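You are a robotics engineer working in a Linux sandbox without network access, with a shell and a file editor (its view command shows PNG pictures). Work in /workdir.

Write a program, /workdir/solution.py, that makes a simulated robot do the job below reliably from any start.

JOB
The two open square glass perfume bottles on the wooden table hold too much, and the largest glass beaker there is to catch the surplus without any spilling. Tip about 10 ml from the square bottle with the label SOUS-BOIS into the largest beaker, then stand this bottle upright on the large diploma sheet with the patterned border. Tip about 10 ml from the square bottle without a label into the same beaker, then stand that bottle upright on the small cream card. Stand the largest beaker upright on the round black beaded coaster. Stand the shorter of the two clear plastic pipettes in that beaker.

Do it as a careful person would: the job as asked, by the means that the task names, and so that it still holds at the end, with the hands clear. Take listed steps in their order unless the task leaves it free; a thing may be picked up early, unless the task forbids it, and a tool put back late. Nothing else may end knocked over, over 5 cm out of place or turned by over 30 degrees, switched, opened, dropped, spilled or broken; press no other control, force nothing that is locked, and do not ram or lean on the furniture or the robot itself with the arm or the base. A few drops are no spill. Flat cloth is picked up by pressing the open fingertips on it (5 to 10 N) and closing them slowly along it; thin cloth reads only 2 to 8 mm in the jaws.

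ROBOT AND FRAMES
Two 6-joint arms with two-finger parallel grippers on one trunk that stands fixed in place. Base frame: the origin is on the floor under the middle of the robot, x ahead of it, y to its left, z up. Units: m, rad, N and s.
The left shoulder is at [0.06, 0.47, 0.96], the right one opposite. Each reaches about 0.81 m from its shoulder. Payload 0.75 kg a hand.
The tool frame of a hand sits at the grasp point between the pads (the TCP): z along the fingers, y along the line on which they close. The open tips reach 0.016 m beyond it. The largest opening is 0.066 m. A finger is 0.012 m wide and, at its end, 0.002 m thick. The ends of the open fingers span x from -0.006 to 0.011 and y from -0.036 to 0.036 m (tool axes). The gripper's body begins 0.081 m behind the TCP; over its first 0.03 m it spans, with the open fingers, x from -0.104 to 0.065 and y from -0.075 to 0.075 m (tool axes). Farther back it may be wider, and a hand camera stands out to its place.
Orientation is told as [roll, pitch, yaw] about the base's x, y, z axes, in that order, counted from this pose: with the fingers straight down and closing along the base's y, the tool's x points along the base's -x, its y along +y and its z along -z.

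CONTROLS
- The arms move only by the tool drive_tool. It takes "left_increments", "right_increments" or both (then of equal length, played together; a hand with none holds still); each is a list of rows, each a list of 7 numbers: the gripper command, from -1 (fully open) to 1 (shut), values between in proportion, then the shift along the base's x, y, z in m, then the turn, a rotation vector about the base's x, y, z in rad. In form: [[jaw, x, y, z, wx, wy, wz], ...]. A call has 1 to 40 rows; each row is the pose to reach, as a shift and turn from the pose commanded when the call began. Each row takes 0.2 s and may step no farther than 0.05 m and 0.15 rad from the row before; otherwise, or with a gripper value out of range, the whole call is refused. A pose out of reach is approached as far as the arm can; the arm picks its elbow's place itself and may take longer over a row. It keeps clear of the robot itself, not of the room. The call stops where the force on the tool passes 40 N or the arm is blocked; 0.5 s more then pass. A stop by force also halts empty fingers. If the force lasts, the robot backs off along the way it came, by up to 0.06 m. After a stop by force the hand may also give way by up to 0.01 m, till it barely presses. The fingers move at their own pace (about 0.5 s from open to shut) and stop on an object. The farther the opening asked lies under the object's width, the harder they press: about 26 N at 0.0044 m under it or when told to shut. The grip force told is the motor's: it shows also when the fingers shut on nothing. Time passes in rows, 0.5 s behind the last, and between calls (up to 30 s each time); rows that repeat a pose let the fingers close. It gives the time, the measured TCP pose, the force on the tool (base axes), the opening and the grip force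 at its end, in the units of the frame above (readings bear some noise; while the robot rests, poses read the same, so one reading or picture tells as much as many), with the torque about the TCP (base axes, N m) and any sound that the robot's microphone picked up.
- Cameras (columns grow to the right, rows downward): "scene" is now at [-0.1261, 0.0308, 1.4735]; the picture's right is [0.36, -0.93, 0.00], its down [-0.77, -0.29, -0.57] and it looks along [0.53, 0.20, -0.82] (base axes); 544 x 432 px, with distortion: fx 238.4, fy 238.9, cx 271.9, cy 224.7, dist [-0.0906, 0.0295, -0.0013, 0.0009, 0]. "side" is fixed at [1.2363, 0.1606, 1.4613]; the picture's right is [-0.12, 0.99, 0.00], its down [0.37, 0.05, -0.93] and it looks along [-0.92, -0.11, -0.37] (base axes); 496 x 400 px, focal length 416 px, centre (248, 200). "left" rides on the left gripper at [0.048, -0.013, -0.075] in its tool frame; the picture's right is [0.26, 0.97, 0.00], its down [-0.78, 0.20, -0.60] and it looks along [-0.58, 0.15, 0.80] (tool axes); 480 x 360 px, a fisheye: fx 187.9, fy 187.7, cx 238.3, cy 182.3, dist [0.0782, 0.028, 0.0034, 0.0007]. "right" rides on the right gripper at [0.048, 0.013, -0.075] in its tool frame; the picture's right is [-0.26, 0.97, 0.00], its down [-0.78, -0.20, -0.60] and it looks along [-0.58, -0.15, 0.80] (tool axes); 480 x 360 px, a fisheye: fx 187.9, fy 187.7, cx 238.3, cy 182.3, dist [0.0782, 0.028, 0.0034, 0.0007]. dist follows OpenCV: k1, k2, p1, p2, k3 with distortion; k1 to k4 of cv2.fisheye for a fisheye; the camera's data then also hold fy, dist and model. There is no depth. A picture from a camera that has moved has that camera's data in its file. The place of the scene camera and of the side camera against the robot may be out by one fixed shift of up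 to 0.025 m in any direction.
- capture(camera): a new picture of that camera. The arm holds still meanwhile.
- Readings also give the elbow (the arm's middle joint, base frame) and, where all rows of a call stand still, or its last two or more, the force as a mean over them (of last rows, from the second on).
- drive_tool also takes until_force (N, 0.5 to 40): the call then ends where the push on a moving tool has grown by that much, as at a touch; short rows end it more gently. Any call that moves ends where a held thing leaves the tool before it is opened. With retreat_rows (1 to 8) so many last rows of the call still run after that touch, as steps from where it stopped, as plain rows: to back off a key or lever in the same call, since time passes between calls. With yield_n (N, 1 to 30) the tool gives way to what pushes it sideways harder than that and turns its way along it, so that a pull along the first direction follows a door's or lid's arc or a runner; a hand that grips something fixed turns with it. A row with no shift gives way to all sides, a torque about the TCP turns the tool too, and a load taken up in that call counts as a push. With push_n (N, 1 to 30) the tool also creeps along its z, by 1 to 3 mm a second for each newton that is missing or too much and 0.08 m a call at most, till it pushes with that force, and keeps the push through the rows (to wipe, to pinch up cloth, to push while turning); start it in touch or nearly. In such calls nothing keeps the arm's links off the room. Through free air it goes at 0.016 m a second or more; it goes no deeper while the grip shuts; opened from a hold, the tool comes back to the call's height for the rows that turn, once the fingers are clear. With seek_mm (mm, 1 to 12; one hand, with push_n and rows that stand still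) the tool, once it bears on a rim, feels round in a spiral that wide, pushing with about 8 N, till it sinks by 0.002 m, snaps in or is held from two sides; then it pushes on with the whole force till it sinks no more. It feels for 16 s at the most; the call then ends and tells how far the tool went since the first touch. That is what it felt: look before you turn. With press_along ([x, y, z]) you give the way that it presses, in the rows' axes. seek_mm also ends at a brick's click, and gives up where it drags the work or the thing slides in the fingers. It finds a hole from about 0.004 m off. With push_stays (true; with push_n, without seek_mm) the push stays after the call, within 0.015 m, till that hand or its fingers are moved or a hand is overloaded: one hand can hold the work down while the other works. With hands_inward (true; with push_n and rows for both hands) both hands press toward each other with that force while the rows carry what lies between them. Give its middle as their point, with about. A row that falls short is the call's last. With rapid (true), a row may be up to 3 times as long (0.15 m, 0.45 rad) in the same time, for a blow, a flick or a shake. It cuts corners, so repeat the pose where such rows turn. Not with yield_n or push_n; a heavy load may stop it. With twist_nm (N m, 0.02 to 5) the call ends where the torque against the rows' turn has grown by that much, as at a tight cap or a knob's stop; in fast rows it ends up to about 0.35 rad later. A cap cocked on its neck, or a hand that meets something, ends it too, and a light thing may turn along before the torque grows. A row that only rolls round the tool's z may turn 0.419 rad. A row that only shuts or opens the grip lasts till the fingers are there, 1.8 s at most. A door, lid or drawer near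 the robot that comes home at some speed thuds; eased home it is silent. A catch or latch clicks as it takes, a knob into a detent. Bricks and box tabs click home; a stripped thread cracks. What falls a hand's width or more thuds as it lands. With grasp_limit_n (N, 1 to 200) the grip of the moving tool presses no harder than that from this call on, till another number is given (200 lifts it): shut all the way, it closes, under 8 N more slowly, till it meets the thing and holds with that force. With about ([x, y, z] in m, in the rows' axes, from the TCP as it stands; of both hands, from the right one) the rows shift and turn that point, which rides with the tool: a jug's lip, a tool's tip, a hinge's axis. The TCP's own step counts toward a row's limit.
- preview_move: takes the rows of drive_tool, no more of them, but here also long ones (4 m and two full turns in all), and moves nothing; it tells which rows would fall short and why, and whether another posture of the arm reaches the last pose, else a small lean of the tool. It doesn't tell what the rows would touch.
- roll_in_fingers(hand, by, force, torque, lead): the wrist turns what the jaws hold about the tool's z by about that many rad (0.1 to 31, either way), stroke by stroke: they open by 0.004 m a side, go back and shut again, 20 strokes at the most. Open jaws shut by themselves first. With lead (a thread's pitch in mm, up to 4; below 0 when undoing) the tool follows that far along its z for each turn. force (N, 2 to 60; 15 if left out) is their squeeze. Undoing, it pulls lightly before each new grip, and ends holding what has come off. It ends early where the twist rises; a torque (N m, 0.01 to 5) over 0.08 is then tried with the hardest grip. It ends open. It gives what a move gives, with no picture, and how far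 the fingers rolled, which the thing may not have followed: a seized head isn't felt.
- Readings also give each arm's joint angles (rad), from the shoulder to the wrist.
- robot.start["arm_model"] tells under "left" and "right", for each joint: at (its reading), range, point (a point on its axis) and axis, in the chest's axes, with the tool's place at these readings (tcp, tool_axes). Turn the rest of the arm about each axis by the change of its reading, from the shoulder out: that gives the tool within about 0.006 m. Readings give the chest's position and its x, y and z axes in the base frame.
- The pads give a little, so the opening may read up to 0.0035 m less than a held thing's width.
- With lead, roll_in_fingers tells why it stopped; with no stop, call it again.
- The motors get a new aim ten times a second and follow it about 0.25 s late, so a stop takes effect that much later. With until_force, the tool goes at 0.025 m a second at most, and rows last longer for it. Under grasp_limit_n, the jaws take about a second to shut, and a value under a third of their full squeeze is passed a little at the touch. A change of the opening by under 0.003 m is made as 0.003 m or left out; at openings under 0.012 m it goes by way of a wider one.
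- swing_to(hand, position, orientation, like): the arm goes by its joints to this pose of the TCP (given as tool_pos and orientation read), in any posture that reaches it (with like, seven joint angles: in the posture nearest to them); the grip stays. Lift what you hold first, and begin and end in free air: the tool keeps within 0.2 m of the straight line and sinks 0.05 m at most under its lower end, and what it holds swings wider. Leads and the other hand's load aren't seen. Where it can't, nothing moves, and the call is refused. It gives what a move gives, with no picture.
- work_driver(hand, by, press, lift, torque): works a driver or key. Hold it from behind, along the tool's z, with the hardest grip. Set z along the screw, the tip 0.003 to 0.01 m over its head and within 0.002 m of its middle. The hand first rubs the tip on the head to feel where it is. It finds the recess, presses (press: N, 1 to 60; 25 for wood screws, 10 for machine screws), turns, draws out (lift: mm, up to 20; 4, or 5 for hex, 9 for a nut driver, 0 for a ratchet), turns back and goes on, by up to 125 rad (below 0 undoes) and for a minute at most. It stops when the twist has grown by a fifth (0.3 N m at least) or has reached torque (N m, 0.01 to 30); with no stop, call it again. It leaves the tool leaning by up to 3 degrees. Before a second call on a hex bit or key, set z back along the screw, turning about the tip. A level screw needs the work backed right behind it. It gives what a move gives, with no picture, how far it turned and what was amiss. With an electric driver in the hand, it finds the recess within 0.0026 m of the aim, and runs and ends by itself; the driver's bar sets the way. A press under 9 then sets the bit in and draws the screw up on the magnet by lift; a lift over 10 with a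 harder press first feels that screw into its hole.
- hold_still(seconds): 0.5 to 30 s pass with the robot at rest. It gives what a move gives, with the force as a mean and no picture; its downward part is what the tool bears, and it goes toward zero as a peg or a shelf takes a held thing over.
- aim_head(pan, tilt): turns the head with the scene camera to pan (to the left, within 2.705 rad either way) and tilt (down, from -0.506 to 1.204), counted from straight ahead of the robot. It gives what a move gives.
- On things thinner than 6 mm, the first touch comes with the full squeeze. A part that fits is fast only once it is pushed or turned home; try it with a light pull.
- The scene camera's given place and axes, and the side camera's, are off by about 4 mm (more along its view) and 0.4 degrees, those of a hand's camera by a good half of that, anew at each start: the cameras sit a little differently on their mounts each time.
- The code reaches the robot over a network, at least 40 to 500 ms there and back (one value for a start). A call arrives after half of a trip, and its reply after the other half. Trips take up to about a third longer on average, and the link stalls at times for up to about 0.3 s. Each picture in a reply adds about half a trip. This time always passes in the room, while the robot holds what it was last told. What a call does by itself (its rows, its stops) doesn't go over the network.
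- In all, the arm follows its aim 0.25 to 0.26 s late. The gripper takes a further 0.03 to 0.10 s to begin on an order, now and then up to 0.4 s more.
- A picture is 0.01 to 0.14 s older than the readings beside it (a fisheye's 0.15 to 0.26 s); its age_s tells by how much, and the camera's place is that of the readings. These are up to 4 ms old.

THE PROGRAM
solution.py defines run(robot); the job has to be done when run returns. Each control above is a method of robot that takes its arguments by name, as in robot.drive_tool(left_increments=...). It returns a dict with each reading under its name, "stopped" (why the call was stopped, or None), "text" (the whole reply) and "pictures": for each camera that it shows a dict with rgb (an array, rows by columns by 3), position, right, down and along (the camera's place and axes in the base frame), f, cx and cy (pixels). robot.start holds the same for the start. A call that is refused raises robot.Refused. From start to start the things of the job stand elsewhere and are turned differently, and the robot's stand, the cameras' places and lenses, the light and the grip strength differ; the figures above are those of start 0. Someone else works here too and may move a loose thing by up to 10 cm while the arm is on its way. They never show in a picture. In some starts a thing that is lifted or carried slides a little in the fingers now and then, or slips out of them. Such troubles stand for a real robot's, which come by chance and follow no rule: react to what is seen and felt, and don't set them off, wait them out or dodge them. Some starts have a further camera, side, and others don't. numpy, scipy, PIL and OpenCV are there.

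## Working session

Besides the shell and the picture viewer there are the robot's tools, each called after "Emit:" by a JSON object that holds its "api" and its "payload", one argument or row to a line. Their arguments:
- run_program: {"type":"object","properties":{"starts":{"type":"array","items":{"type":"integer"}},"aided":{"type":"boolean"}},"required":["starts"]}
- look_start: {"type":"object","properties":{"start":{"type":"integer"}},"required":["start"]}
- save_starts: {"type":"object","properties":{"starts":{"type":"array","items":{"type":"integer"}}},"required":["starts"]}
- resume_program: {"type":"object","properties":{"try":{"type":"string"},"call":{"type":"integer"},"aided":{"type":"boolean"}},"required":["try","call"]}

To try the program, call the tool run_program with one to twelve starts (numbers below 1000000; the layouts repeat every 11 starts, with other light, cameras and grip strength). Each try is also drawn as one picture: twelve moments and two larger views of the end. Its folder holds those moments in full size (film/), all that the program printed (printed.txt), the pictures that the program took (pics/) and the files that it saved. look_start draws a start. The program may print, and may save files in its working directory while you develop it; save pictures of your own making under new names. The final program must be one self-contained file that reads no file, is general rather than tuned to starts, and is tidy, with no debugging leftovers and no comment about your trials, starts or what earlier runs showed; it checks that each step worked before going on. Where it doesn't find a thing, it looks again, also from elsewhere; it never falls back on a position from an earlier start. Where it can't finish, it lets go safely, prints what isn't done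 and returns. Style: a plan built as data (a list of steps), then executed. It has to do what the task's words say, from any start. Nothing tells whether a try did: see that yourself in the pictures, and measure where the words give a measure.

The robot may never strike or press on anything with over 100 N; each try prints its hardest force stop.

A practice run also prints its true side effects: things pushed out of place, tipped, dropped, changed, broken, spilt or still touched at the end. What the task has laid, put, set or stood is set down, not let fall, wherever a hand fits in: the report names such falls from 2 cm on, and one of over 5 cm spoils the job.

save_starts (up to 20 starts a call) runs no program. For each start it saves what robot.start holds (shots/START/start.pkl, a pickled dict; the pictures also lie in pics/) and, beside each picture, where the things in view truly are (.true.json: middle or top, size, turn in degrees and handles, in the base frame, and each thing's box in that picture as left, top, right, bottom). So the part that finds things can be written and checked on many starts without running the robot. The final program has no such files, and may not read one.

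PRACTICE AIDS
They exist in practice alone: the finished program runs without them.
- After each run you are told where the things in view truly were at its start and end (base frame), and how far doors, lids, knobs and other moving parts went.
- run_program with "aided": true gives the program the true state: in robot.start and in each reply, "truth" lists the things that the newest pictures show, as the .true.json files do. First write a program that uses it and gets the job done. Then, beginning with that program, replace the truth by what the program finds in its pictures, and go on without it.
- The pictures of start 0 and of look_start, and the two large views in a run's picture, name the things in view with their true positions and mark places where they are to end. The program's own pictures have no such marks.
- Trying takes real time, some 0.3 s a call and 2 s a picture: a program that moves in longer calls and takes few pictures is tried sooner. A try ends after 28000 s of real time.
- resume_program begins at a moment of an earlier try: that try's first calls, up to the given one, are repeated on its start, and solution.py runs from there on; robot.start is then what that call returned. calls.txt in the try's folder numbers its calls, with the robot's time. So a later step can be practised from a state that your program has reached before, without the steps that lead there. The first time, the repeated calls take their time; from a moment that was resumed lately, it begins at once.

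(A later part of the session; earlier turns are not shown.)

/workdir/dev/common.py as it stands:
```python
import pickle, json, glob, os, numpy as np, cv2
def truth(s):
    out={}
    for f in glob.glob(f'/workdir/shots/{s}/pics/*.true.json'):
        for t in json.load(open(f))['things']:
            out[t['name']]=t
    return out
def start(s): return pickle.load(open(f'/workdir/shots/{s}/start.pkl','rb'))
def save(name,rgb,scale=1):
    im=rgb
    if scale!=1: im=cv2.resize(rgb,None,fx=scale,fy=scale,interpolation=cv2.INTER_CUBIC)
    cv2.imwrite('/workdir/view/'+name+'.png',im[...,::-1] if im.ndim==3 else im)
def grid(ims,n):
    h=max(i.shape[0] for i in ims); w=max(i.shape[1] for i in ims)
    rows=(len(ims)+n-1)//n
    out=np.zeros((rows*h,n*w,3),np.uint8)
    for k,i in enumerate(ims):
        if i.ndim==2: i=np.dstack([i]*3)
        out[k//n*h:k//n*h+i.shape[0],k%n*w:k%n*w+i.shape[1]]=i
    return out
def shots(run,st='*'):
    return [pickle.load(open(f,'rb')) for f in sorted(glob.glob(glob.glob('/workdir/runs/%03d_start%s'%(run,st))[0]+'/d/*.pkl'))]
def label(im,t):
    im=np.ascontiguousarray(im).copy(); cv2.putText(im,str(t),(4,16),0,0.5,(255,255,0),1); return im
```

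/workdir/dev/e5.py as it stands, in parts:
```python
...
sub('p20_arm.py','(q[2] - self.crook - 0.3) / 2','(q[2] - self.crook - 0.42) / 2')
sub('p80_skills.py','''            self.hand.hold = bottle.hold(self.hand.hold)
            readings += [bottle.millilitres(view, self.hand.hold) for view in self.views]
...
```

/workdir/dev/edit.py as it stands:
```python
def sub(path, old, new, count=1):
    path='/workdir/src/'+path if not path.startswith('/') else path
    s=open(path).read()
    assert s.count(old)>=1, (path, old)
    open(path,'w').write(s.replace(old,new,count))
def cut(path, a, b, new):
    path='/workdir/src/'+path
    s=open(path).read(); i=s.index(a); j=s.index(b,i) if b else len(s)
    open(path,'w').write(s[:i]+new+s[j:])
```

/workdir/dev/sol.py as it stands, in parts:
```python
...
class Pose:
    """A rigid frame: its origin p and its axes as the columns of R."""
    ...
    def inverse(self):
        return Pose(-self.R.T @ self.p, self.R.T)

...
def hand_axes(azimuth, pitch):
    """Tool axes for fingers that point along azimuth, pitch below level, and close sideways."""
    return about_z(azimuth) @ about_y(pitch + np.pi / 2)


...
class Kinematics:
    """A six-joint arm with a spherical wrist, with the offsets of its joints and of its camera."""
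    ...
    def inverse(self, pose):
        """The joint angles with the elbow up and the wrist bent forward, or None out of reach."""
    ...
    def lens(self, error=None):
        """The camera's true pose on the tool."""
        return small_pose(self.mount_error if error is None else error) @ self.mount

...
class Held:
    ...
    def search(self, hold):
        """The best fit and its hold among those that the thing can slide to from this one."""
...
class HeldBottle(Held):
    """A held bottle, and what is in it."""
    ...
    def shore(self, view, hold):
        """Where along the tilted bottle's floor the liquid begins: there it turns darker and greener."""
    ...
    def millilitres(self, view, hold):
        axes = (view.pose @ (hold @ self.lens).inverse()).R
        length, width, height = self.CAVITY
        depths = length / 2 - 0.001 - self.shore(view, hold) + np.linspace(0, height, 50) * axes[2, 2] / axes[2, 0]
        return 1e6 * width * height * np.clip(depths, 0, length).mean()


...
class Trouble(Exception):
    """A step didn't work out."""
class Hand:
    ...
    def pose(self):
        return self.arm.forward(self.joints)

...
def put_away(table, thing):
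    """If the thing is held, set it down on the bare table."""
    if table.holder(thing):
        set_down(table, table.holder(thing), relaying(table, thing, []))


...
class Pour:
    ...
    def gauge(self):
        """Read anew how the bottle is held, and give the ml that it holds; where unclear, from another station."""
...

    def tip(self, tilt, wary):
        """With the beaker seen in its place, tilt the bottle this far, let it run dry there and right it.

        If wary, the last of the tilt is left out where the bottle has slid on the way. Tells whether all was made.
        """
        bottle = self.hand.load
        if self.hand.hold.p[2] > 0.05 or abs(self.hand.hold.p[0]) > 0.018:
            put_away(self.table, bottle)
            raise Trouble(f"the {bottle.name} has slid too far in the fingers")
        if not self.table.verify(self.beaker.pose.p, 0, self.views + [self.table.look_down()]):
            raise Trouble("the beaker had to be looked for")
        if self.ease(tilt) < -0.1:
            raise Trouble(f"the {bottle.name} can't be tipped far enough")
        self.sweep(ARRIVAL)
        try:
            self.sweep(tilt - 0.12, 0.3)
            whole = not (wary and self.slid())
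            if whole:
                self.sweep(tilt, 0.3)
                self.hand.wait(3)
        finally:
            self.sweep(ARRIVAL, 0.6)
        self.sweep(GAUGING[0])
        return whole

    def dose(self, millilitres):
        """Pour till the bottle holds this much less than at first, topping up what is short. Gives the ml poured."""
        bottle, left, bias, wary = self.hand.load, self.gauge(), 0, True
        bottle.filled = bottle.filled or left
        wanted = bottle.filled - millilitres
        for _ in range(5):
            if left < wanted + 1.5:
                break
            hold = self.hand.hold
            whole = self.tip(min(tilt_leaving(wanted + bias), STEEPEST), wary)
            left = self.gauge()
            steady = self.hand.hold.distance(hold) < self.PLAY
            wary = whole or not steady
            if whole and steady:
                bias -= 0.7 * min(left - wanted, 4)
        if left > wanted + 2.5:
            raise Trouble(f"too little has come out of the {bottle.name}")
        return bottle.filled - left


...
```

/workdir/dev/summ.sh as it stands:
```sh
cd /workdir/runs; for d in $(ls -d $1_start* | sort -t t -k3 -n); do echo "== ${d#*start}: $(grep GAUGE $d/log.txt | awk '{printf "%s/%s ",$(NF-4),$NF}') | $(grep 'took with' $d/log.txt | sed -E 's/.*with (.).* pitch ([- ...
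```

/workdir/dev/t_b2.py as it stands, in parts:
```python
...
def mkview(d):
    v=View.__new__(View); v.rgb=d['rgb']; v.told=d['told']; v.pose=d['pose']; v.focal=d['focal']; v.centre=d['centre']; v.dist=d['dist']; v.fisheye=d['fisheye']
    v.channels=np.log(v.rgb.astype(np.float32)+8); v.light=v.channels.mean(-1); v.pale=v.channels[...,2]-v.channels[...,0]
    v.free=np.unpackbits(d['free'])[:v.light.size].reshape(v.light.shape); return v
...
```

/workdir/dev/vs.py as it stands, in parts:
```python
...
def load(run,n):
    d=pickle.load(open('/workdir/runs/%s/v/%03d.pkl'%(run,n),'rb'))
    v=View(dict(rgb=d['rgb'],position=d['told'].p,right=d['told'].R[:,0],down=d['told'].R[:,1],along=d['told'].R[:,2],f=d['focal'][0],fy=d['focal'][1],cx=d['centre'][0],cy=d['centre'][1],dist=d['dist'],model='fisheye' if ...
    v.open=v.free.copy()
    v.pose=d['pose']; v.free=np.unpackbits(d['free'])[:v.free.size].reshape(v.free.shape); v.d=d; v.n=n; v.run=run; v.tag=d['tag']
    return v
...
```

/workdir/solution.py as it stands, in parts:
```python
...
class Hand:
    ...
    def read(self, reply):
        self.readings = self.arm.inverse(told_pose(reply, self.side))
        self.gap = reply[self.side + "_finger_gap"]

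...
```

View /workdir/view/p.png

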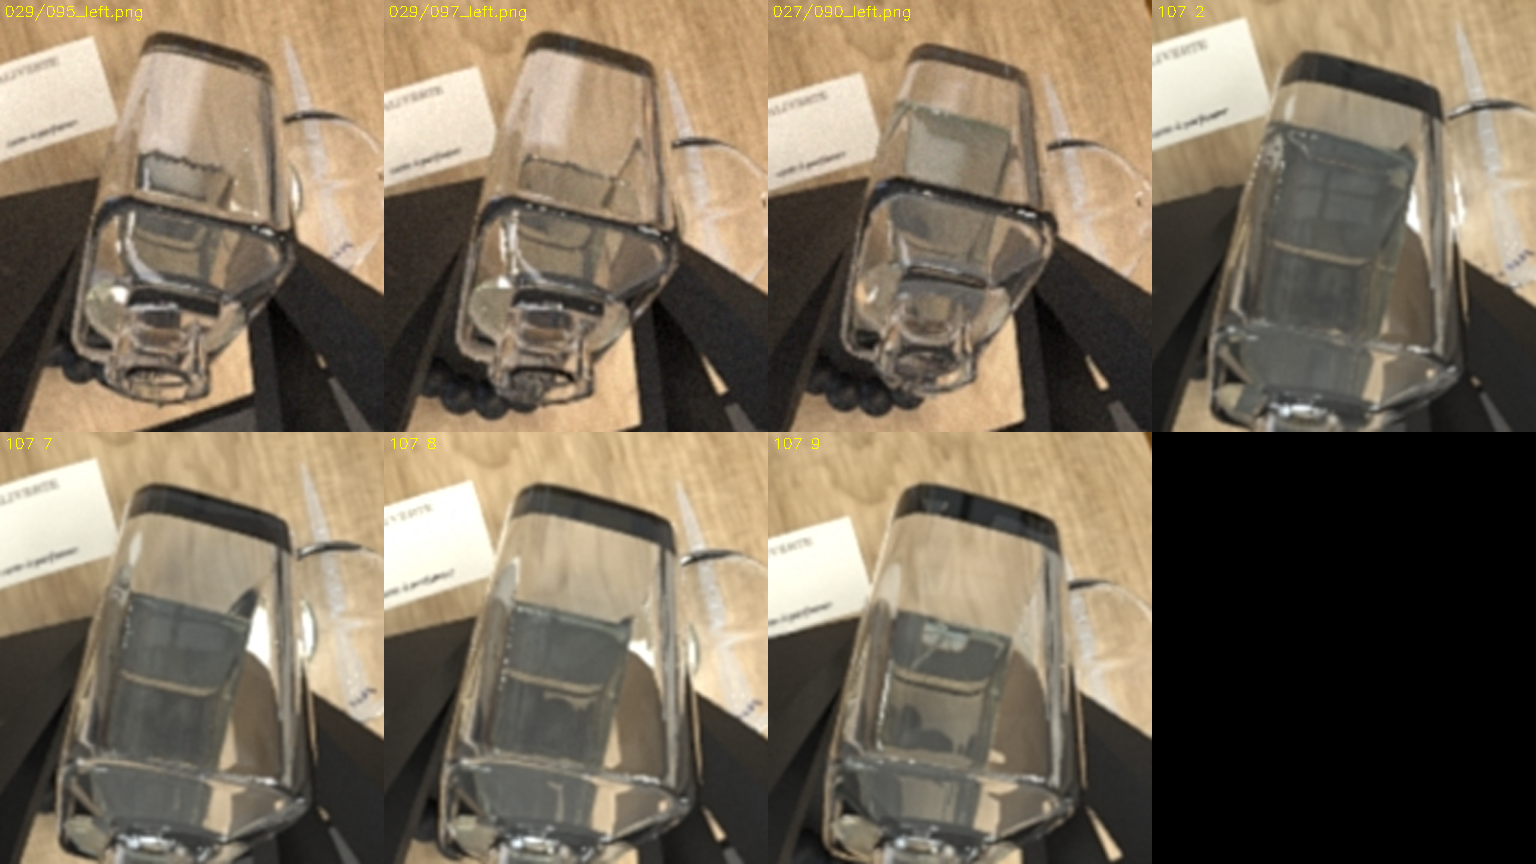

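```bash
cd /workdir/dev; cat > t_u2.py <<'E'
import sol,pickle,glob,re,numpy as np
from sol import *
from t_b2 import mkview
rows=[]
for r in sorted(glob.glob('/workdir/runs/01[3679]_start*')+glob.glob('/workdir/runs/021_start*')):
    L=lambda n:pickle.load(open(r+'/v/%03d.pkl'%n,'rb'))
    looks=[];reach=None;ch=None;prev=None;first={}
    for l in open(r+'/log.txt'):
        b=l.split(']',1)[-1].split()
        if not b: continue
        if b[0]=='look': looks.append(int(b[1]))
        if b[0]=='reached': reach=float(b[1])
        if b[:2]==['hold','fit'] and 'change' in b: ch=np.array(re.search(r'change \[(.*?)\]',l).group(1).split(),float)
        if b[0]=='GAUGE' and ch is not None:
            g=float(b[1]); ds=[L(n) for n in looks[-3:]]
            nxt=next((d for d in map(L,range(looks[-1]+1,looks[-1]+4)) if d.get('hold') is not None),None)
            ok=reach and abs(ch[4])<1.5 and abs(ch[:3]).max()<3 and prev-g>3
            if nxt and (ok or (b[2]=='labelled' and b[2] not in first)):
                for d in ds:
                    v=mkview(d); B=HeldBottle([v],d['lens']); h=nxt['hold']; eye=(h@d['lens']).p; sh=B.shore(v,h); ml=B.millilitres(v,h)
                    ax=(v.pose@(h@d['lens']).inverse()).R
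                    if abs(ml-g)<1.6: rows.append((int(r[14:17]),int(r.split('start')[1]),b[2]=='plain',reach if ok else 0,ml,eye[0]*1e3,eye[2]*1e3,sh*1e3,np.degrees(np.arctan2(-ax[2,0],ax[2,2]))))
            first[b[2]]=1; prev=g; reach=None
R=np.array(rows,float); np.save('cache/gauge.npy',R); print(R.shape)
E
OMP_NUM_THREADS=1 python t_u2.py; cat > t_u3.py <<'E'
import numpy as np,cv2
from common import save
R=np.load('cache/gauge.npy'); run,st,plain,reach,ml,ex,ez,sh,tilt=R.T
steep=np.degrees(np.arctan2(ez-9.5,-ex))
for lo in range(40,90,3):
    m=(steep>=lo)&(steep<lo+3)
    out='steep %d'%lo
    for name,k,e in (('full',reach==0,ml-32),('lab',(reach>0)&(plain==0),ml-(28.4-.89*(reach-95))),('plain low',(reach>99)&(plain==1),ml-(28.4-.89*(reach-95))),('plain high',(reach>0)&(reach<=99)&(plain==1),ml-(28.4-.89*(reach-95)))):
        out+='  | %s %2d %5.1f %.1f'%(name,(m&k).sum(),e[m&k].mean(),e[m&k].std()) if (m&k).any() else '  | %s  -          '%name
    if m.any(): print(out,' eye',ex[m].mean().round(),ez[m].mean().round())
E
python t_u3.py; python - <<'E'
from sol import *
import pickle
arm=Kinematics(pickle.load(open('/workdir/shots/0/start.pkl','rb')),'left')
for p,z,x in [(35,38,0),(45,34.7,0),(55,31.7,0),(60,31,0),(65,31,0),(70,31,0),(60.5,47.5,-2.9),(69.5,47.5,-2.9)]:
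    e=(Pose(np.array([x,0,z])/1000,hand_axes(0,np.radians(p)))@arm.mount).p*1000; print(p,z,e.round(),np.degrees(np.arctan2(e[2]-9.5,-e[0])).round(1))
E
```

```text
35 38 [-89. -13.  41.] 19.8
45 34.7 [-87. -13.  53.] 26.9
55 31.7 [-82. -13.  65.] 34.1
60 31 [-79. -13.  71.] 38.2
65 31 [-75. -13.  78.] 42.5
70 31 [-71. -13.  85.] 46.7
60.5 47.5 [-81. -13.  89.] 44.2
69.5 47.5 [-74. -13. 100.] 50.9Traceback (most recent call last):
  File "/workdir/dev/t_u2.py", line 16, in <module>
    nxt=next((d for d in map(L,range(looks[-1]+1,looks[-1]+4)) if d.get('hold') is not None),None)
  File "/workdir/dev/t_u2.py", line 16, in <genexpr>
    nxt=next((d for d in map(L,range(looks[-1]+1,looks[-1]+4)) if d.get('hold') is not None),None)
                         ~~~^^^^^^^^^^^^^^^^^^^^^^^^^^^^^^^^^^
  File "/workdir/dev/t_u2.py", line 6, in <lambda>
    L=lambda n:pickle.load(open(r+'/v/%03d.pkl'%n,'rb'))
                           ~~~~^^^^^^^^^^^^^^^^^^^^^^^^
FileNotFoundError: [Errno 2] No such file or directory: '/workdir/runs/013_start1/v/015.pkl'
Traceback (most recent call last):
  File "/workdir/dev/t_u3.py", line 3, in <module>
    R=np.load('cache/gauge.npy'); run,st,plain,reach,ml,ex,ez,sh,tilt=R.T
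FileNotFoundError: [Errno 2] No such file or directory: 'cache/gauge.npy'
```

```bash
cd /workdir/dev; sed -i "s/01\[3679\]_start/01[679]_start/; s/range(looks\[-1\]+1,looks\[-1\]+4))/range(looks[-1]+1,min(looks[-1]+4,len(glob.glob(r+'\/v\/*')))))/" t_u2.py; sed -i 's/range(40,90,3)/range(12,60,4)/; s/lo+3/lo+4/' t_u3.py; OMP_NUM_THREADS=1 python t_u2.py 2>&1 | tail -3; python t_u3.py
```

```text
(390, 9)
steep 16  | full  9   0.2 0.4  | lab  9   0.7 0.7  | plain low  -            | plain high  6  -0.1 0.4  eye -90.0 41.0
steep 20  | full  9   0.2 0.4  | lab  9   0.6 0.6  | plain low 12  -0.3 0.7  | plain high  9  -0.4 0.6  eye -89.0 46.0
steep 24  | full  9  -0.2 0.3  | lab  9   0.6 0.4  | plain low 12  -0.3 0.7  | plain high  6  -0.5 0.5  eye -89.0 54.0
steep 28  | full  6  -0.1 0.3  | lab  6   0.3 0.5  | plain low  -            | plain high  3  -0.8 0.3  eye -84.0 56.0
steep 32  | full 24  -0.0 0.2  | lab 21   0.4 0.9  | plain low  -            | plain high  -            eye -83.0 67.0
steep 36  | full 36   0.2 0.4  | lab 30  -0.2 0.8  | plain low 15  -0.8 0.6  | plain high 30  -0.0 0.9  eye -80.0 72.0
steep 40  | full 27   0.1 0.4  | lab 27  -0.1 0.8  | plain low  -            | plain high 15   0.1 0.7  eye -77.0 77.0
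steep 44  | full  9   0.3 1.0  | lab  9  -0.7 1.1  | plain low  6  -0.4 1.2  | plain high  6  -0.7 0.6  eye -72.0 87.0
steep 48  | full 12  -0.4 1.0  | lab  3  -3.1 0.4  | plain low  -            | plain high  3  -2.1 0.6  eye -73.0 94.0
steep 52  | full  3  -1.9 0.3  | lab  -            | plain low  -            | plain high  -            eye -69.0 100.0
```

```bash
cd /workdir/dev; python - <<'E'
import numpy as np
R=np.load('cache/gauge.npy'); run,st,plain,reach,ml,ex,ez,sh,tilt=R.T
steep=np.degrees(np.arctan2(ez-9.5,-ex))
import collections
D=collections.defaultdict(list)
for r,s in zip(R,steep):
    if s>43.5: D[(int(r[0]),int(r[1]),int(r[1])%11,int(r[2]),r[3],round(s,1))].append(round(r[4]-(32 if r[3]==0 else 28.4-.89*(r[3]-95)),1))
for k,v in sorted(D.items(),key=lambda kv:kv[0][-1]): print(*k,*v)
E
for r in 017 019 021; do bash summ.sh $r | grep -E "[lr](65|70) .* .* .* $" | awk -F'|' '{print $1,$2}' | grep -E " [lr](69|70|71) " | cut -c1-120; done
```

```text
19 71 5 1 91.2 46.5 0.2 -0.3 -0.9
21 104 5 1 100.8 46.8 -1.5 -1.4 -1.7
21 104 5 0 0.0 47.1 -0.1 -0.5 -1.1
21 104 5 0 103.8 47.1 -0.7 -0.8 -1.0
17 38 5 1 92.7 47.2 -0.5 -1.0 -1.6
19 71 5 0 0.0 47.5 1.0 0.0 -0.5
19 71 5 0 100.3 47.6 1.3 0.6 -0.1
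17 38 5 0 100.8 47.7 -1.7 -1.8 -2.6
17 53 9 0 0.0 47.7 2.3 1.4 0.3
19 75 9 1 100.5 47.9 1.4 0.9 -0.1
17 38 5 0 0.0 48.0 0.0 -0.4 -1.4
19 75 9 0 0.0 48.2 -0.1 -0.7 -1.6
19 86 9 0 0.0 48.2 1.7 0.7 -0.0
16 27 5 0 0.0 50.3 -0.3 -1.1 -2.1
16 27 5 0 101.7 50.3 -2.6 -3.0 -3.6
16 27 5 1 93.5 50.5 -1.3 -2.0 -2.8
16 31 9 0 0.0 52.8 -2.4 -1.8 -1.6
== 38: 31.4/0.0 21.2/10.2 39.7/0.0 29.4/10.3    l70 l70 l60 l55 
== 71: 32.2/0.0 24.3/7.9 23.3/8.9 40.9/0.0 31.5/9.4    l70 l70 l60 l55 
== 75: 31.2/0.0 21.3/9.9 31.5/0.0 24.2/7.3 20.2/11.3    l70 l70 l70 l60 r55 
== 104: 31.5/0.0 19.8/11.7 34.2/0.0 21.7/12.4    l70 l70 l60 l55 
```

```bash
cd /workdir/dev; python - <<'E'
from edit import *
sub('p80_skills.py','''        if self.hand.hold.p[2] > 0.05 or abs(self.hand.hold.p[0]) > 0.018:
            put_away(self.table, bottle)
            raise Trouble(f"the {bottle.name} has slid too far in the fingers")
''','')
sub('p80_skills.py','''    def tip(self, tilt, wary):''','''    def well_held(self):
        """Whether the pads lie on the bottle's faces, and the camera sees its floor flatly enough to gauge it."""
        pads, eye = self.hand.hold.p, (self.hand.hold @ self.hand.arm.lens()).p
        return pads[2] < 0.05 and abs(pads[0]) < 0.018 and np.arctan2(eye[2] - HeldBottle.FLOOR, -eye[0]) < 0.865

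    def tip(self, tilt, wary):''')
cut('p80_skills.py','''        bottle.filled = bottle.filled or left
        wanted''','''            whole = self.tip''','''        for _ in range(5):
            if bottle.filled and bottle.filled - left > millilitres - 1.5:
                break
            if not self.well_held():
                put_away(self.table, bottle)
                raise Trouble(f"the {bottle.name} has slid too far in the fingers")
            bottle.filled = bottle.filled or left
            wanted, hold = bottle.filled - millilitres, self.hand.hold
''')
sub('p80_skills.py','''        if left > wanted + 2.5:''','''        if bottle.filled - left < millilitres - 2.5:''')
E
python build.py; diff sol_022.py sol.py; sed -n '/    def dose/,/^# ---/p' sol.py; awk 'length>120' sol.py; cp sol.py ../solution.py; cp sol.py sol_030.py
```

```text
1613a1614,1618
>     def well_held(self):
>         """Whether the pads lie on the bottle's faces, and the camera sees its floor flatly enough to gauge it."""
>         pads, eye = self.hand.hold.p, (self.hand.hold @ self.hand.arm.lens()).p
>         return pads[2] < 0.05 and abs(pads[0]) < 0.018 and np.arctan2(eye[2] - HeldBottle.FLOOR, -eye[0]) < 0.865
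> 
1620,1622d1624
<         if self.hand.hold.p[2] > 0.05 or abs(self.hand.hold.p[0]) > 0.018:
<             put_away(self.table, bottle)
<             raise Trouble(f"the {bottle.name} has slid too far in the fingers")
1642,1643d1643
<         bottle.filled = bottle.filled or left
<         wanted = bottle.filled - millilitres
1645c1645
<             if left < wanted + 1.5:
---
>             if bottle.filled and bottle.filled - left > millilitres - 1.5:
1647c1647,1651
<             hold = self.hand.hold
---
>             if not self.well_held():
>                 put_away(self.table, bottle)
>                 raise Trouble(f"the {bottle.name} has slid too far in the fingers")
>             bottle.filled = bottle.filled or left
>             wanted, hold = bottle.filled - millilitres, self.hand.hold
1654c1658
<         if left > wanted + 2.5:
---
>         if bottle.filled - left < millilitres - 2.5:
    def dose(self, millilitres):
        """Pour till the bottle holds this much less than at first, topping up what is short. Gives the ml poured."""
        bottle, left, bias, wary = self.hand.load, self.gauge(), 0, True
        for _ in range(5):
            if bottle.filled and bottle.filled - left > millilitres - 1.5:
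                break
            if not self.well_held():
                put_away(self.table, bottle)
                raise Trouble(f"the {bottle.name} has slid too far in the fingers")
            bottle.filled = bottle.filled or left
            wanted, hold = bottle.filled - millilitres, self.hand.hold
            whole = self.tip(min(tilt_leaving(wanted + bias), STEEPEST), wary)
            left = self.gauge()
            steady = self.hand.hold.distance(hold) < self.PLAY
            wary = whole or not steady
            if whole and steady:
                bias -= 0.7 * min(left - wanted, 4)
        if bottle.filled - left < millilitres - 2.5:
            raise Trouble(f"too little has come out of the {bottle.name}")
        return bottle.filled - left


# ---------------------------------------------------------------- the job
```

Emit:
{"api": "run_program", "payload": {
  "starts": [2010,30001,30002,30003,30004,30005,30006,30007,30008,30009,30010,30011]
}}

```text
start 2010: the program ran to its end; ended at 729 s after 238 calls; force stops 0; side effects: none; picture: runs/030_start2010/film.png
truly, at the start (base frame, m): Sous-Bois perfume bottle middle [0.283, 0.249, 0.975], turned 30.0 degrees; large glass beaker middle [0.377, 0.0, 0.988], turned -90.0 degrees; diploma card middle [0.357, 0.412, 0.94], turned -178.0 degrees; unlabelled perfume bottle middle [0.364, 0.257, 0.975], turned 98.0 degrees; scent test card middle [0.47, 0.11, 0.94], turned -90.0 degrees; beaded black coaster middle [0.35, 0.1, 0.951], turned -90.0 degrees; short plastic pipette middle [0.392, -0.049, 0.945], turned -90.0 degrees; perfume bottle cap middle [0.3, 0.55, 0.952], turned -90.0 degrees; long plastic pipette middle [0.475, 0.496, 0.947], turned -177.0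 degrees; small glass funnel middle [0.556, 0.367, 0.985], turned -90.0 degrees; long glass funnel middle [0.625, 0.363, 1.045], turned -90.0 degrees
truly, at the end (base frame, m): Sous-Bois perfume bottle middle [0.361, 0.411, 0.976], turned 32.0 degrees; large glass beaker middle [0.351, 0.097, 0.995], turned -87.0 degrees; diploma card middle [0.357, 0.412, 0.94], turned -178.0 degrees; unlabelled perfume bottle middle [0.47, 0.109, 0.976], turned -75.0 degrees; scent test card middle [0.47, 0.11, 0.94], turned -90.0 degrees; beaded black coaster middle [0.35, 0.099, 0.951], turned -90.0 degrees; short plastic pipette middle [0.354, 0.085, 1.018], turned -134.0 degrees; perfume bottle cap middle [0.3, 0.55, 0.952], turned -90.0 degrees; long plastic pipette middle [0.475, 0.496, 0.947], turned -177.0 degrees; small glass funnel middle [0.556, 0.367, 0.985], turned -90.0 degrees; long glass funnel middle [0.625, 0.363, 1.045], turned -90.0 degrees
Poured 12.2 ml from the labelled bottle.
Poured 9.7 ml from the plain bottle.

start 30001: the program ran to its end; ended at 504 s after 198 calls; force stops 0; side effects: none; picture: runs/030_start30001/film.png
truly, at the start (base frame, m): Sous-Bois perfume bottle middle [0.343, 0.347, 0.975], turned 52.0 degrees; large glass beaker middle [0.427, 0.05, 0.988], turned -90.0 degrees; diploma card middle [0.407, 0.462, 0.94], turned -178.0 degrees; unlabelled perfume bottle middle [0.433, 0.291, 0.975], turned 123.0 degrees; scent test card middle [0.52, 0.16, 0.94], turned -90.0 degrees; beaded black coaster middle [0.4, 0.15, 0.951], turned -90.0 degrees; short plastic pipette middle [0.442, 0.001, 0.945], turned -90.0 degrees; perfume bottle cap middle [0.35, 0.6, 0.952], turned -90.0 degrees; long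 plastic pipette middle [0.525, 0.546, 0.947], turned -177.0 degrees; small glass funnel middle [0.606, 0.417, 0.985], turned -90.0 degrees; long glass funnel middle [0.675, 0.413, 1.045], turned -90.0 degrees
truly, at the end (base frame, m): Sous-Bois perfume bottle middle [0.411, 0.463, 0.976], turned -135.0 degrees; large glass beaker middle [0.4, 0.147, 0.995], turned -94.0 degrees; diploma card middle [0.407, 0.462, 0.94], turned -178.0 degrees; unlabelled perfume bottle middle [0.523, 0.157, 0.976], turned 117.0 degrees; scent test card middle [0.52, 0.16, 0.94], turned -90.0 degrees; beaded black coaster middle [0.4, 0.15, 0.951], turned -90.0 degrees; short plastic pipette middle [0.388, 0.142, 1.017], turned 140.0 degrees; perfume bottle cap middle [0.35, 0.6, 0.952], turned -90.0 degrees; long plastic pipette middle [0.525, 0.546, 0.947], turned -177.0 degrees; small glass funnel middle [0.606, 0.417, 0.985], turned -90.0 degrees; long glass funnel middle [0.675, 0.413, 1.045], turned -90.0 degrees
Poured 9.1 ml from the labelled bottle.
Poured 9.7 ml from the plain bottle.
Setback: the beaker isn't where it was.

start 30002: the program ran to its end; ended at 483 s after 199 calls; force stops 0; side effects: none; picture: runs/030_start30002/film.png
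truly, at the start (base frame, m): Sous-Bois perfume bottle middle [0.375, 0.266, 0.975], turned -108.0 degrees; large glass beaker middle [0.358, -0.072, 0.988], turned 3.0 degrees; diploma card middle [0.407, 0.462, 0.94], turned -178.0 degrees; unlabelled perfume bottle middle [0.421, 0.344, 0.975], turned -73.0 degrees; scent test card middle [0.52, 0.16, 0.94], turned -90.0 degrees; beaded black coaster middle [0.4, 0.15, 0.951], turned -90.0 degrees; short plastic pipette middle [0.442, 0.001, 0.945], turned -90.0 degrees; perfume bottle cap middle [0.35, 0.6, 0.952], turned -90.0 degrees; long plastic pipette middle [0.525, 0.546, 0.947], turned -177.0 degrees; small glass funnel middle [0.606, 0.417, 0.985], turned -90.0 degrees; long glass funnel middle [0.675, 0.413, 1.045], turned -90.0 degrees
truly, at the end (base frame, m): Sous-Bois perfume bottle middle [0.405, 0.46, 0.976], turned 76.0 degrees; large glass beaker middle [0.402, 0.148, 0.995], turned 3.0 degrees; diploma card middle [0.407, 0.461, 0.94], turned -178.0 degrees; unlabelled perfume bottle middle [0.519, 0.159, 0.976], turned 104.0 degrees; scent test card middle [0.52, 0.16, 0.94], turned -90.0 degrees; beaded black coaster middle [0.4, 0.15, 0.951], turned -90.0 degrees; short plastic pipette middle [0.402, 0.161, 1.018], turned 42.0 degrees; perfume bottle cap middle [0.35, 0.6, 0.952], turned -90.0 degrees; long plastic pipette middle [0.525, 0.546, 0.947], turned -177.0 degrees; small glass funnel middle [0.606, 0.417, 0.985], turned -90.0 degrees; long glass funnel middle [0.675, 0.413, 1.045], turned -90.0 degrees
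Poured 11.1 ml from the labelled bottle.
Poured 10.9 ml from the plain bottle.

start 30003: the program ran to its end; ended at 556 s after 218 calls; force stops 0; side effects: none; picture: runs/030_start30003/film.png
truly, at the start (base frame, m): Sous-Bois perfume bottle middle [0.388, -0.036, 0.975], turned -103.0 degrees; large glass beaker middle [0.427, -0.25, 0.988], turned -90.0 degrees; diploma card middle [0.407, 0.162, 0.94], turned -178.0 degrees; unlabelled perfume bottle middle [0.383, 0.047, 0.975], turned -6.0 degrees; scent test card middle [0.52, -0.14, 0.94], turned -90.0 degrees; beaded black coaster middle [0.4, -0.15, 0.951], turned -90.0 degrees; short plastic pipette middle [0.442, -0.299, 0.945], turned -90.0 degrees; perfume bottle cap middle [0.35, 0.3, 0.952], turned -90.0 degrees; long plastic pipette middle [0.525, 0.246, 0.947], turned -177.0 degrees
truly, at the end (base frame, m): Sous-Bois perfume bottle middle [0.362, 0.141, 0.976], turned -148.0 degrees; large glass beaker middle [0.402, -0.148, 0.995], turned -90.0 degrees; diploma card middle [0.407, 0.162, 0.94], turned -178.0 degrees; unlabelled perfume bottle middle [0.521, -0.142, 0.976], turned 150.0 degrees; scent test card middle [0.52, -0.14, 0.94], turned -90.0 degrees; beaded black coaster middle [0.4, -0.15, 0.951], turned -90.0 degrees; short plastic pipette middle [0.414, -0.143, 1.018], turned 97.0 degrees; perfume bottle cap middle [0.35, 0.3, 0.952], turned -90.0 degrees; long plastic pipette middle [0.525, 0.246, 0.947], turned -177.0 degrees
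Poured 9.4 ml from the labelled bottle.
Poured 10.0 ml from the plain bottle.

start 30004: the program ran to its end; ended at 777 s after 282 calls; force stops 0; side effects: none; picture: runs/030_start30004/film.png
truly, at the start (base frame, m): Sous-Bois perfume bottle middle [0.274, 0.01, 0.975], turned -40.0 degrees; large glass beaker middle [0.377, -0.2, 0.988], turned -90.0 degrees; diploma card middle [0.357, 0.212, 0.94], turned -178.0 degrees; unlabelled perfume bottle middle [0.366, 0.03, 0.975], turned -16.0 degrees; scent test card middle [0.47, -0.09, 0.94], turned -90.0 degrees; beaded black coaster middle [0.35, -0.1, 0.951], turned -90.0 degrees; short plastic pipette middle [0.392, -0.249, 0.945], turned -90.0 degrees; perfume bottle cap middle [0.3, 0.35, 0.952], turned -90.0 degrees; long plastic pipette middle [0.475, 0.296, 0.947], turned -177.0 degrees; small glass funnel middle [0.556, 0.167, 0.985], turned -90.0 degrees
truly, at the end (base frame, m): Sous-Bois perfume bottle middle [0.309, 0.194, 0.976], turned -103.0 degrees; large glass beaker middle [0.35, -0.101, 0.995], turned -89.0 degrees; diploma card middle [0.356, 0.211, 0.94], turned -178.0 degrees; unlabelled perfume bottle middle [0.469, -0.09, 0.976], turned -30.0 degrees; scent test card middle [0.47, -0.09, 0.94], turned -90.0 degrees; beaded black coaster middle [0.35, -0.1, 0.951], turned -90.0 degrees; short plastic pipette middle [0.362, -0.097, 1.018], turned 119.0 degrees; perfume bottle cap middle [0.3, 0.35, 0.952], turned -90.0 degrees; long plastic pipette middle [0.475, 0.296, 0.947], turned -177.0 degrees
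Poured 9.6 ml from the labelled bottle.
Poured 10.1 ml from the plain bottle.

start 30005: the program ran to its end; ended at 552 s after 205 calls; force stops 0; side effects: none; picture: runs/030_start30005/film.png
truly, at the start (base frame, m): Sous-Bois perfume bottle middle [0.283, 0.249, 0.975], turned 30.0 degrees; large glass beaker middle [0.377, 0.0, 0.988], turned -90.0 degrees; diploma card middle [0.357, 0.412, 0.94], turned -178.0 degrees; unlabelled perfume bottle middle [0.364, 0.257, 0.975], turned 98.0 degrees; scent test card middle [0.47, 0.11, 0.94], turned -90.0 degrees; beaded black coaster middle [0.35, 0.1, 0.951], turned -90.0 degrees; short plastic pipette middle [0.392, -0.049, 0.945], turned -90.0 degrees; perfume bottle cap middle [0.3, 0.55, 0.952], turned -90.0 degrees; long plastic pipette middle [0.475, 0.496, 0.947], turned -177.0 degrees; small glass funnel middle [0.556, 0.367, 0.985], turned -90.0 degrees; long glass funnel middle [0.625, 0.363, 1.045], turned -90.0 degrees
truly, at the end (base frame, m): Sous-Bois perfume bottle middle [0.357, 0.411, 0.976], turned -149.0 degrees; large glass beaker middle [0.35, 0.097, 0.995], turned -91.0 degrees; diploma card middle [0.357, 0.411, 0.94], turned -178.0 degrees; unlabelled perfume bottle middle [0.47, 0.106, 0.976], turned -77.0 degrees; scent test card middle [0.47, 0.11, 0.94], turned -90.0 degrees; beaded black coaster middle [0.35, 0.1, 0.951], turned -90.0 degrees; short plastic pipette middle [0.337, 0.093, 1.018], turned 146.0 degrees; perfume bottle cap middle [0.3, 0.55, 0.952], turned -90.0 degrees; long plastic pipette middle [0.475, 0.496, 0.947], turned -177.0 degrees; small glass funnel middle [0.556, 0.367, 0.985], turned -90.0 degrees; long glass funnel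 middle [0.625, 0.363, 1.045], turned -90.0 degrees
Poured 10.5 ml from the labelled bottle.
Poured 11.8 ml from the plain bottle.

start 30006: the program ran to its end; ended at 597 s after 212 calls; force stops 0; side effects: none; picture: runs/030_start30006/film.png
truly, at the start (base frame, m): Sous-Bois perfume bottle middle [0.302, 0.212, 0.975], turned 162.0 degrees; large glass beaker middle [0.377, 0.0, 0.988], turned -90.0 degrees; diploma card middle [0.357, 0.412, 0.94], turned -178.0 degrees; unlabelled perfume bottle middle [0.389, 0.248, 0.975], turned 102.0 degrees; scent test card middle [0.47, 0.11, 0.94], turned -90.0 degrees; beaded black coaster middle [0.35, 0.1, 0.951], turned -90.0 degrees; short plastic pipette middle [0.392, -0.049, 0.945], turned -90.0 degrees; perfume bottle cap middle [0.3, 0.55, 0.952], turned -90.0 degrees; long plastic pipette middle [0.475, 0.496, 0.947], turned -177.0 degrees; small glass funnel middle [0.556, 0.367, 0.985], turned -90.0 degrees; long glass funnel middle [0.625, 0.363, 1.045], turned -90.0 degrees
truly, at the end (base frame, m): Sous-Bois perfume bottle middle [0.36, 0.41, 0.976], turned 166.0 degrees; large glass beaker middle [0.35, 0.097, 0.995], turned -83.0 degrees; diploma card middle [0.357, 0.412, 0.94], turned -178.0 degrees; unlabelled perfume bottle middle [0.472, 0.103, 0.976], turned 119.0 degrees; scent test card middle [0.47, 0.11, 0.94], turned -90.0 degrees; beaded black coaster middle [0.35, 0.099, 0.951], turned -90.0 degrees; short plastic pipette middle [0.352, 0.085, 1.017], turned -138.0 degrees; perfume bottle cap middle [0.3, 0.55, 0.952], turned -90.0 degrees; long plastic pipette middle [0.475, 0.496, 0.947], turned -177.0 degrees; small glass funnel middle [0.556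, 0.367, 0.985], turned -90.0 degrees; long glass funnel middle [0.625, 0.363, 1.045], turned -90.0 degrees
Poured 8.6 ml from the labelled bottle.
Poured 9.8 ml from the plain bottle.

start 30007: the program ran to its end; ended at 572 s after 224 calls; force stops 0; side effects: none; picture: runs/030_start30007/film.png
truly, at the start (base frame, m): Sous-Bois perfume bottle middle [0.284, 0.259, 0.975], turned -80.0 degrees; large glass beaker middle [0.377, 0.0, 0.988], turned -90.0 degrees; diploma card middle [0.357, 0.412, 0.94], turned -178.0 degrees; unlabelled perfume bottle middle [0.366, 0.218, 0.975], turned 75.0 degrees; scent test card middle [0.47, 0.11, 0.94], turned -90.0 degrees; beaded black coaster middle [0.35, 0.1, 0.951], turned -90.0 degrees; short plastic pipette middle [0.392, -0.049, 0.945], turned -90.0 degrees; perfume bottle cap middle [0.3, 0.55, 0.952], turned -90.0 degrees; long plastic pipette middle [0.475, 0.496, 0.947], turned -177.0 degrees; small glass funnel middle [0.556, 0.367, 0.985], turned -90.0 degrees; long glass funnel middle [0.625, 0.363, 1.045], turned -90.0 degrees
truly, at the end (base frame, m): Sous-Bois perfume bottle middle [0.359, 0.409, 0.976], turned -75.0 degrees; large glass beaker middle [0.35, 0.098, 0.995], turned -92.0 degrees; diploma card middle [0.357, 0.411, 0.94], turned -178.0 degrees; unlabelled perfume bottle middle [0.468, 0.11, 0.976], turned -75.0 degrees; scent test card middle [0.47, 0.11, 0.94], turned -90.0 degrees; beaded black coaster middle [0.35, 0.1, 0.951], turned -90.0 degrees; short plastic pipette middle [0.355, 0.086, 1.018], turned 173.0 degrees; perfume bottle cap middle [0.3, 0.55, 0.952], turned -90.0 degrees; long plastic pipette middle [0.475, 0.496, 0.947],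 turned -177.0 degrees; small glass funnel middle [0.556, 0.367, 0.985], turned -90.0 degrees; long glass funnel middle [0.625, 0.363, 1.045], turned -90.0 degrees
Poured 12.4 ml from the labelled bottle.
Poured 9.0 ml from the plain bottle.

start 30008: the program ran to its end; ended at 542 s after 192 calls; force stops 0; side effects: none; picture: runs/030_start30008/film.png
truly, at the start (base frame, m): Sous-Bois perfume bottle middle [0.328, 0.284, 0.975], turned -48.0 degrees; large glass beaker middle [0.427, 0.05, 0.988], turned -90.0 degrees; diploma card middle [0.407, 0.462, 0.94], turned -178.0 degrees; unlabelled perfume bottle middle [0.416, 0.338, 0.975], turned 0.0 degrees; scent test card middle [0.52, 0.16, 0.94], turned -90.0 degrees; beaded black coaster middle [0.394, 0.17, 0.951], turned -176.0 degrees; short plastic pipette middle [0.442, 0.001, 0.945], turned -90.0 degrees; perfume bottle cap middle [0.35, 0.6, 0.952], turned -90.0 degrees; long plastic pipette middle [0.525, 0.546, 0.947], turned -177.0 degrees; small glass funnel middle [0.606, 0.417, 0.985], turned -90.0 degrees; long glass funnel middle [0.675, 0.413, 1.045], turned -90.0 degrees
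truly, at the end (base frame, m): Sous-Bois perfume bottle middle [0.407, 0.459, 0.976], turned -45.0 degrees; large glass beaker middle [0.393, 0.169, 0.995], turned -95.0 degrees; diploma card middle [0.407, 0.461, 0.94], turned -178.0 degrees; unlabelled perfume bottle middle [0.519, 0.159, 0.976], turned -76.0 degrees; scent test card middle [0.52, 0.16, 0.94], turned -90.0 degrees; beaded black coaster middle [0.394, 0.17, 0.951], turned -176.0 degrees; short plastic pipette middle [0.401, 0.179, 1.017], turned 1.0 degrees; perfume bottle cap middle [0.35, 0.6, 0.952], turned -90.0 degrees; long plastic pipette middle [0.525, 0.546, 0.947], turned -177.0 degrees; small glass funnel middle [0.606, 0.417, 0.985], turned -90.0 degrees; long glass funnel middle [0.675, 0.413, 1.045], turned -90.0 degrees
Poured 8.8 ml from the labelled bottle.
Poured 9.0 ml from the plain bottle.

start 30009: the program ran to its end; ended at 665 s after 250 calls; force stops 0; side effects: none; picture: runs/030_start30009/film.png
truly, at the start (base frame, m): Sous-Bois perfume bottle middle [0.289, 0.018, 0.975], turned -41.0 degrees; large glass beaker middle [0.377, -0.2, 0.988], turned -90.0 degrees; diploma card middle [0.357, 0.212, 0.94], turned -178.0 degrees; unlabelled perfume bottle middle [0.354, 0.098, 0.975], turned 157.0 degrees; scent test card middle [0.47, -0.09, 0.94], turned -90.0 degrees; beaded black coaster middle [0.35, -0.1, 0.951], turned -90.0 degrees; short plastic pipette middle [0.392, -0.249, 0.945], turned -90.0 degrees; perfume bottle cap middle [0.3, 0.35, 0.952], turned -90.0 degrees; long plastic pipette middle [0.475, 0.296, 0.947], turned -177.0 degrees; small glass funnel middle [0.556, 0.167, 0.985], turned -90.0 degrees
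truly, at the end (base frame, m): Sous-Bois perfume bottle middle [0.36, 0.211, 0.976], turned 151.0 degrees; large glass beaker middle [0.35, -0.099, 0.995], turned -105.0 degrees; diploma card middle [0.357, 0.211, 0.94], turned -178.0 degrees; unlabelled perfume bottle middle [0.472, -0.092, 0.976], turned 150.0 degrees; scent test card middle [0.47, -0.09, 0.94], turned -90.0 degrees; beaded black coaster middle [0.35, -0.1, 0.951], turned -90.0 degrees; short plastic pipette middle [0.363, -0.096, 1.018], turned 140.0 degrees; perfume bottle cap middle [0.3, 0.35, 0.952], turned -90.0 degrees; long plastic pipette middle [0.475, 0.296, 0.947], turned -177.0 degrees
Poured 11.3 ml from the labelled bottle.
Poured 10.2 ml from the plain bottle.

start 30010: the program ran to its end; ended at 516 s after 202 calls; force stops 0; side effects: none; picture: runs/030_start30010/film.png
truly, at the start (base frame, m): Sous-Bois perfume bottle middle [0.365, -0.097, 0.975], turned 96.0 degrees; large glass beaker middle [0.477, -0.35, 0.988], turned -90.0 degrees; diploma card middle [0.457, 0.062, 0.94], turned -178.0 degrees; unlabelled perfume bottle middle [0.465, -0.135, 0.975], turned -114.0 degrees; scent test card middle [0.57, -0.24, 0.94], turned -90.0 degrees; beaded black coaster middle [0.45, -0.25, 0.951], turned -90.0 degrees; short plastic pipette middle [0.492, -0.399, 0.945], turned -90.0 degrees; perfume bottle cap middle [0.4, 0.2, 0.952], turned -90.0 degrees; long plastic pipette middle [0.575, 0.146, 0.947], turned -177.0 degrees
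truly, at the end (base frame, m): Sous-Bois perfume bottle middle [0.411, 0.046, 0.976], turned 77.0 degrees; large glass beaker middle [0.449, -0.251, 0.995], turned -99.0 degrees; diploma card middle [0.457, 0.062, 0.94], turned -178.0 degrees; unlabelled perfume bottle middle [0.57, -0.241, 0.976], turned 151.0 degrees; scent test card middle [0.57, -0.24, 0.94], turned -90.0 degrees; beaded black coaster middle [0.45, -0.25, 0.951], turned -90.0 degrees; short plastic pipette middle [0.462, -0.253, 1.018], turned 85.0 degrees; perfume bottle cap middle [0.4, 0.2, 0.952], turned -90.0 degrees; long plastic pipette middle [0.575, 0.146, 0.947], turned -177.0 degrees
Poured 9.7 ml from the labelled bottle.
Poured 12.4 ml from the plain bottle.

start 30011: the program ran to its end; ended at 586 s after 216 calls; force stops 0; side effects: none; picture: runs/030_start30011/film.png
truly, at the start (base frame, m): Sous-Bois perfume bottle middle [0.339, 0.031, 0.975], turned -178.0 degrees; large glass beaker middle [0.377, -0.2, 0.988], turned -90.0 degrees; diploma card middle [0.357, 0.212, 0.94], turned -178.0 degrees; unlabelled perfume bottle middle [0.45, 0.062, 0.975], turned 12.0 degrees; scent test card middle [0.47, -0.09, 0.94], turned -90.0 degrees; beaded black coaster middle [0.341, -0.069, 0.951], turned -85.0 degrees; short plastic pipette middle [0.392, -0.249, 0.945], turned -90.0 degrees; perfume bottle cap middle [0.3, 0.35, 0.952], turned -90.0 degrees; long plastic pipette middle [0.475, 0.296, 0.947], turned -177.0 degrees; small glass funnel middle [0.556, 0.167, 0.985], turned -90.0 degrees
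truly, at the end (base frame, m): Sous-Bois perfume bottle middle [0.31, 0.191, 0.976], turned -118.0 degrees; large glass beaker middle [0.342, -0.07, 0.995], turned -92.0 degrees; diploma card middle [0.356, 0.211, 0.94], turned -178.0 degrees; unlabelled perfume bottle middle [0.47, -0.092, 0.976], turned -16.0 degrees; scent test card middle [0.47, -0.09, 0.94], turned -90.0 degrees; beaded black coaster middle [0.341, -0.069, 0.951], turned -85.0 degrees; short plastic pipette middle [0.354, -0.067, 1.018], turned 118.0 degrees; perfume bottle cap middle [0.3, 0.35, 0.952], turned -90.0 degrees; long plastic pipette middle [0.475, 0.296, 0.947], turned -177.0 degrees; small glass funnel middle [0.556, 0.167, 0.985], turned -90.0 degrees
Poured 10.3 ml from the labelled bottle.
Poured 10.5 ml from the plain bottle.
```

```bash
cd /workdir && cmp solution.py dev/sol_030.py && echo same && wc -l solution.py && python -c "import ast;ast.parse(open('solution.py').read());print('parses')" && grep -nE "open\(|pickle|truth|np\.load|imread|imwrite|\.save\(" solution.py; ls runs | tail -14; ls runs/030_start30011
```

```text
same
1798 solution.py
parses
028_start2010
029_start2010
030_start2010
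030_start30001
030_start30002
030_start30003
030_start30004
030_start30005
030_start30006
030_start30007
030_start30008
030_start30009
030_start30010
030_start30011
calls.txt
film
film.png
pics
printed.txt
solution.py
```

```bash
cd /workdir && for d in runs/030_*; do echo "== $d"; grep -iE "ml|slip|not done|isn't|lost|again|regrasp|slid" $d/printed.txt | head -12; done
```

```text
== runs/030_start2010
Poured 12.2 ml from the labelled bottle.
Poured 9.7 ml from the plain bottle.
== runs/030_start30001
Poured 9.1 ml from the labelled bottle.
Poured 9.7 ml from the plain bottle.
Setback: the beaker isn't where it was.
== runs/030_start30002
Poured 11.1 ml from the labelled bottle.
Poured 10.9 ml from the plain bottle.
== runs/030_start30003
Poured 9.4 ml from the labelled bottle.
Poured 10.0 ml from the plain bottle.
== runs/030_start30004
Poured 9.6 ml from the labelled bottle.
Poured 10.1 ml from the plain bottle.
== runs/030_start30005
Poured 10.5 ml from the labelled bottle.
Poured 11.8 ml from the plain bottle.
== runs/030_start30006
Poured 8.6 ml from the labelled bottle.
Poured 9.8 ml from the plain bottle.
== runs/030_start30007
Poured 12.4 ml from the labelled bottle.
Poured 9.0 ml from the plain bottle.
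== runs/030_start30008
Poured 8.8 ml from the labelled bottle.
Poured 9.0 ml from the plain bottle.
== runs/030_start30009
Poured 11.3 ml from the labelled bottle.
Poured 10.2 ml from the plain bottle.
== runs/030_start30010
Poured 9.7 ml from the labelled bottle.
Poured 12.4 ml from the plain bottle.
== runs/030_start30011
Poured 10.3 ml from the labelled bottle.
Poured 10.5 ml from the plain bottle.
```

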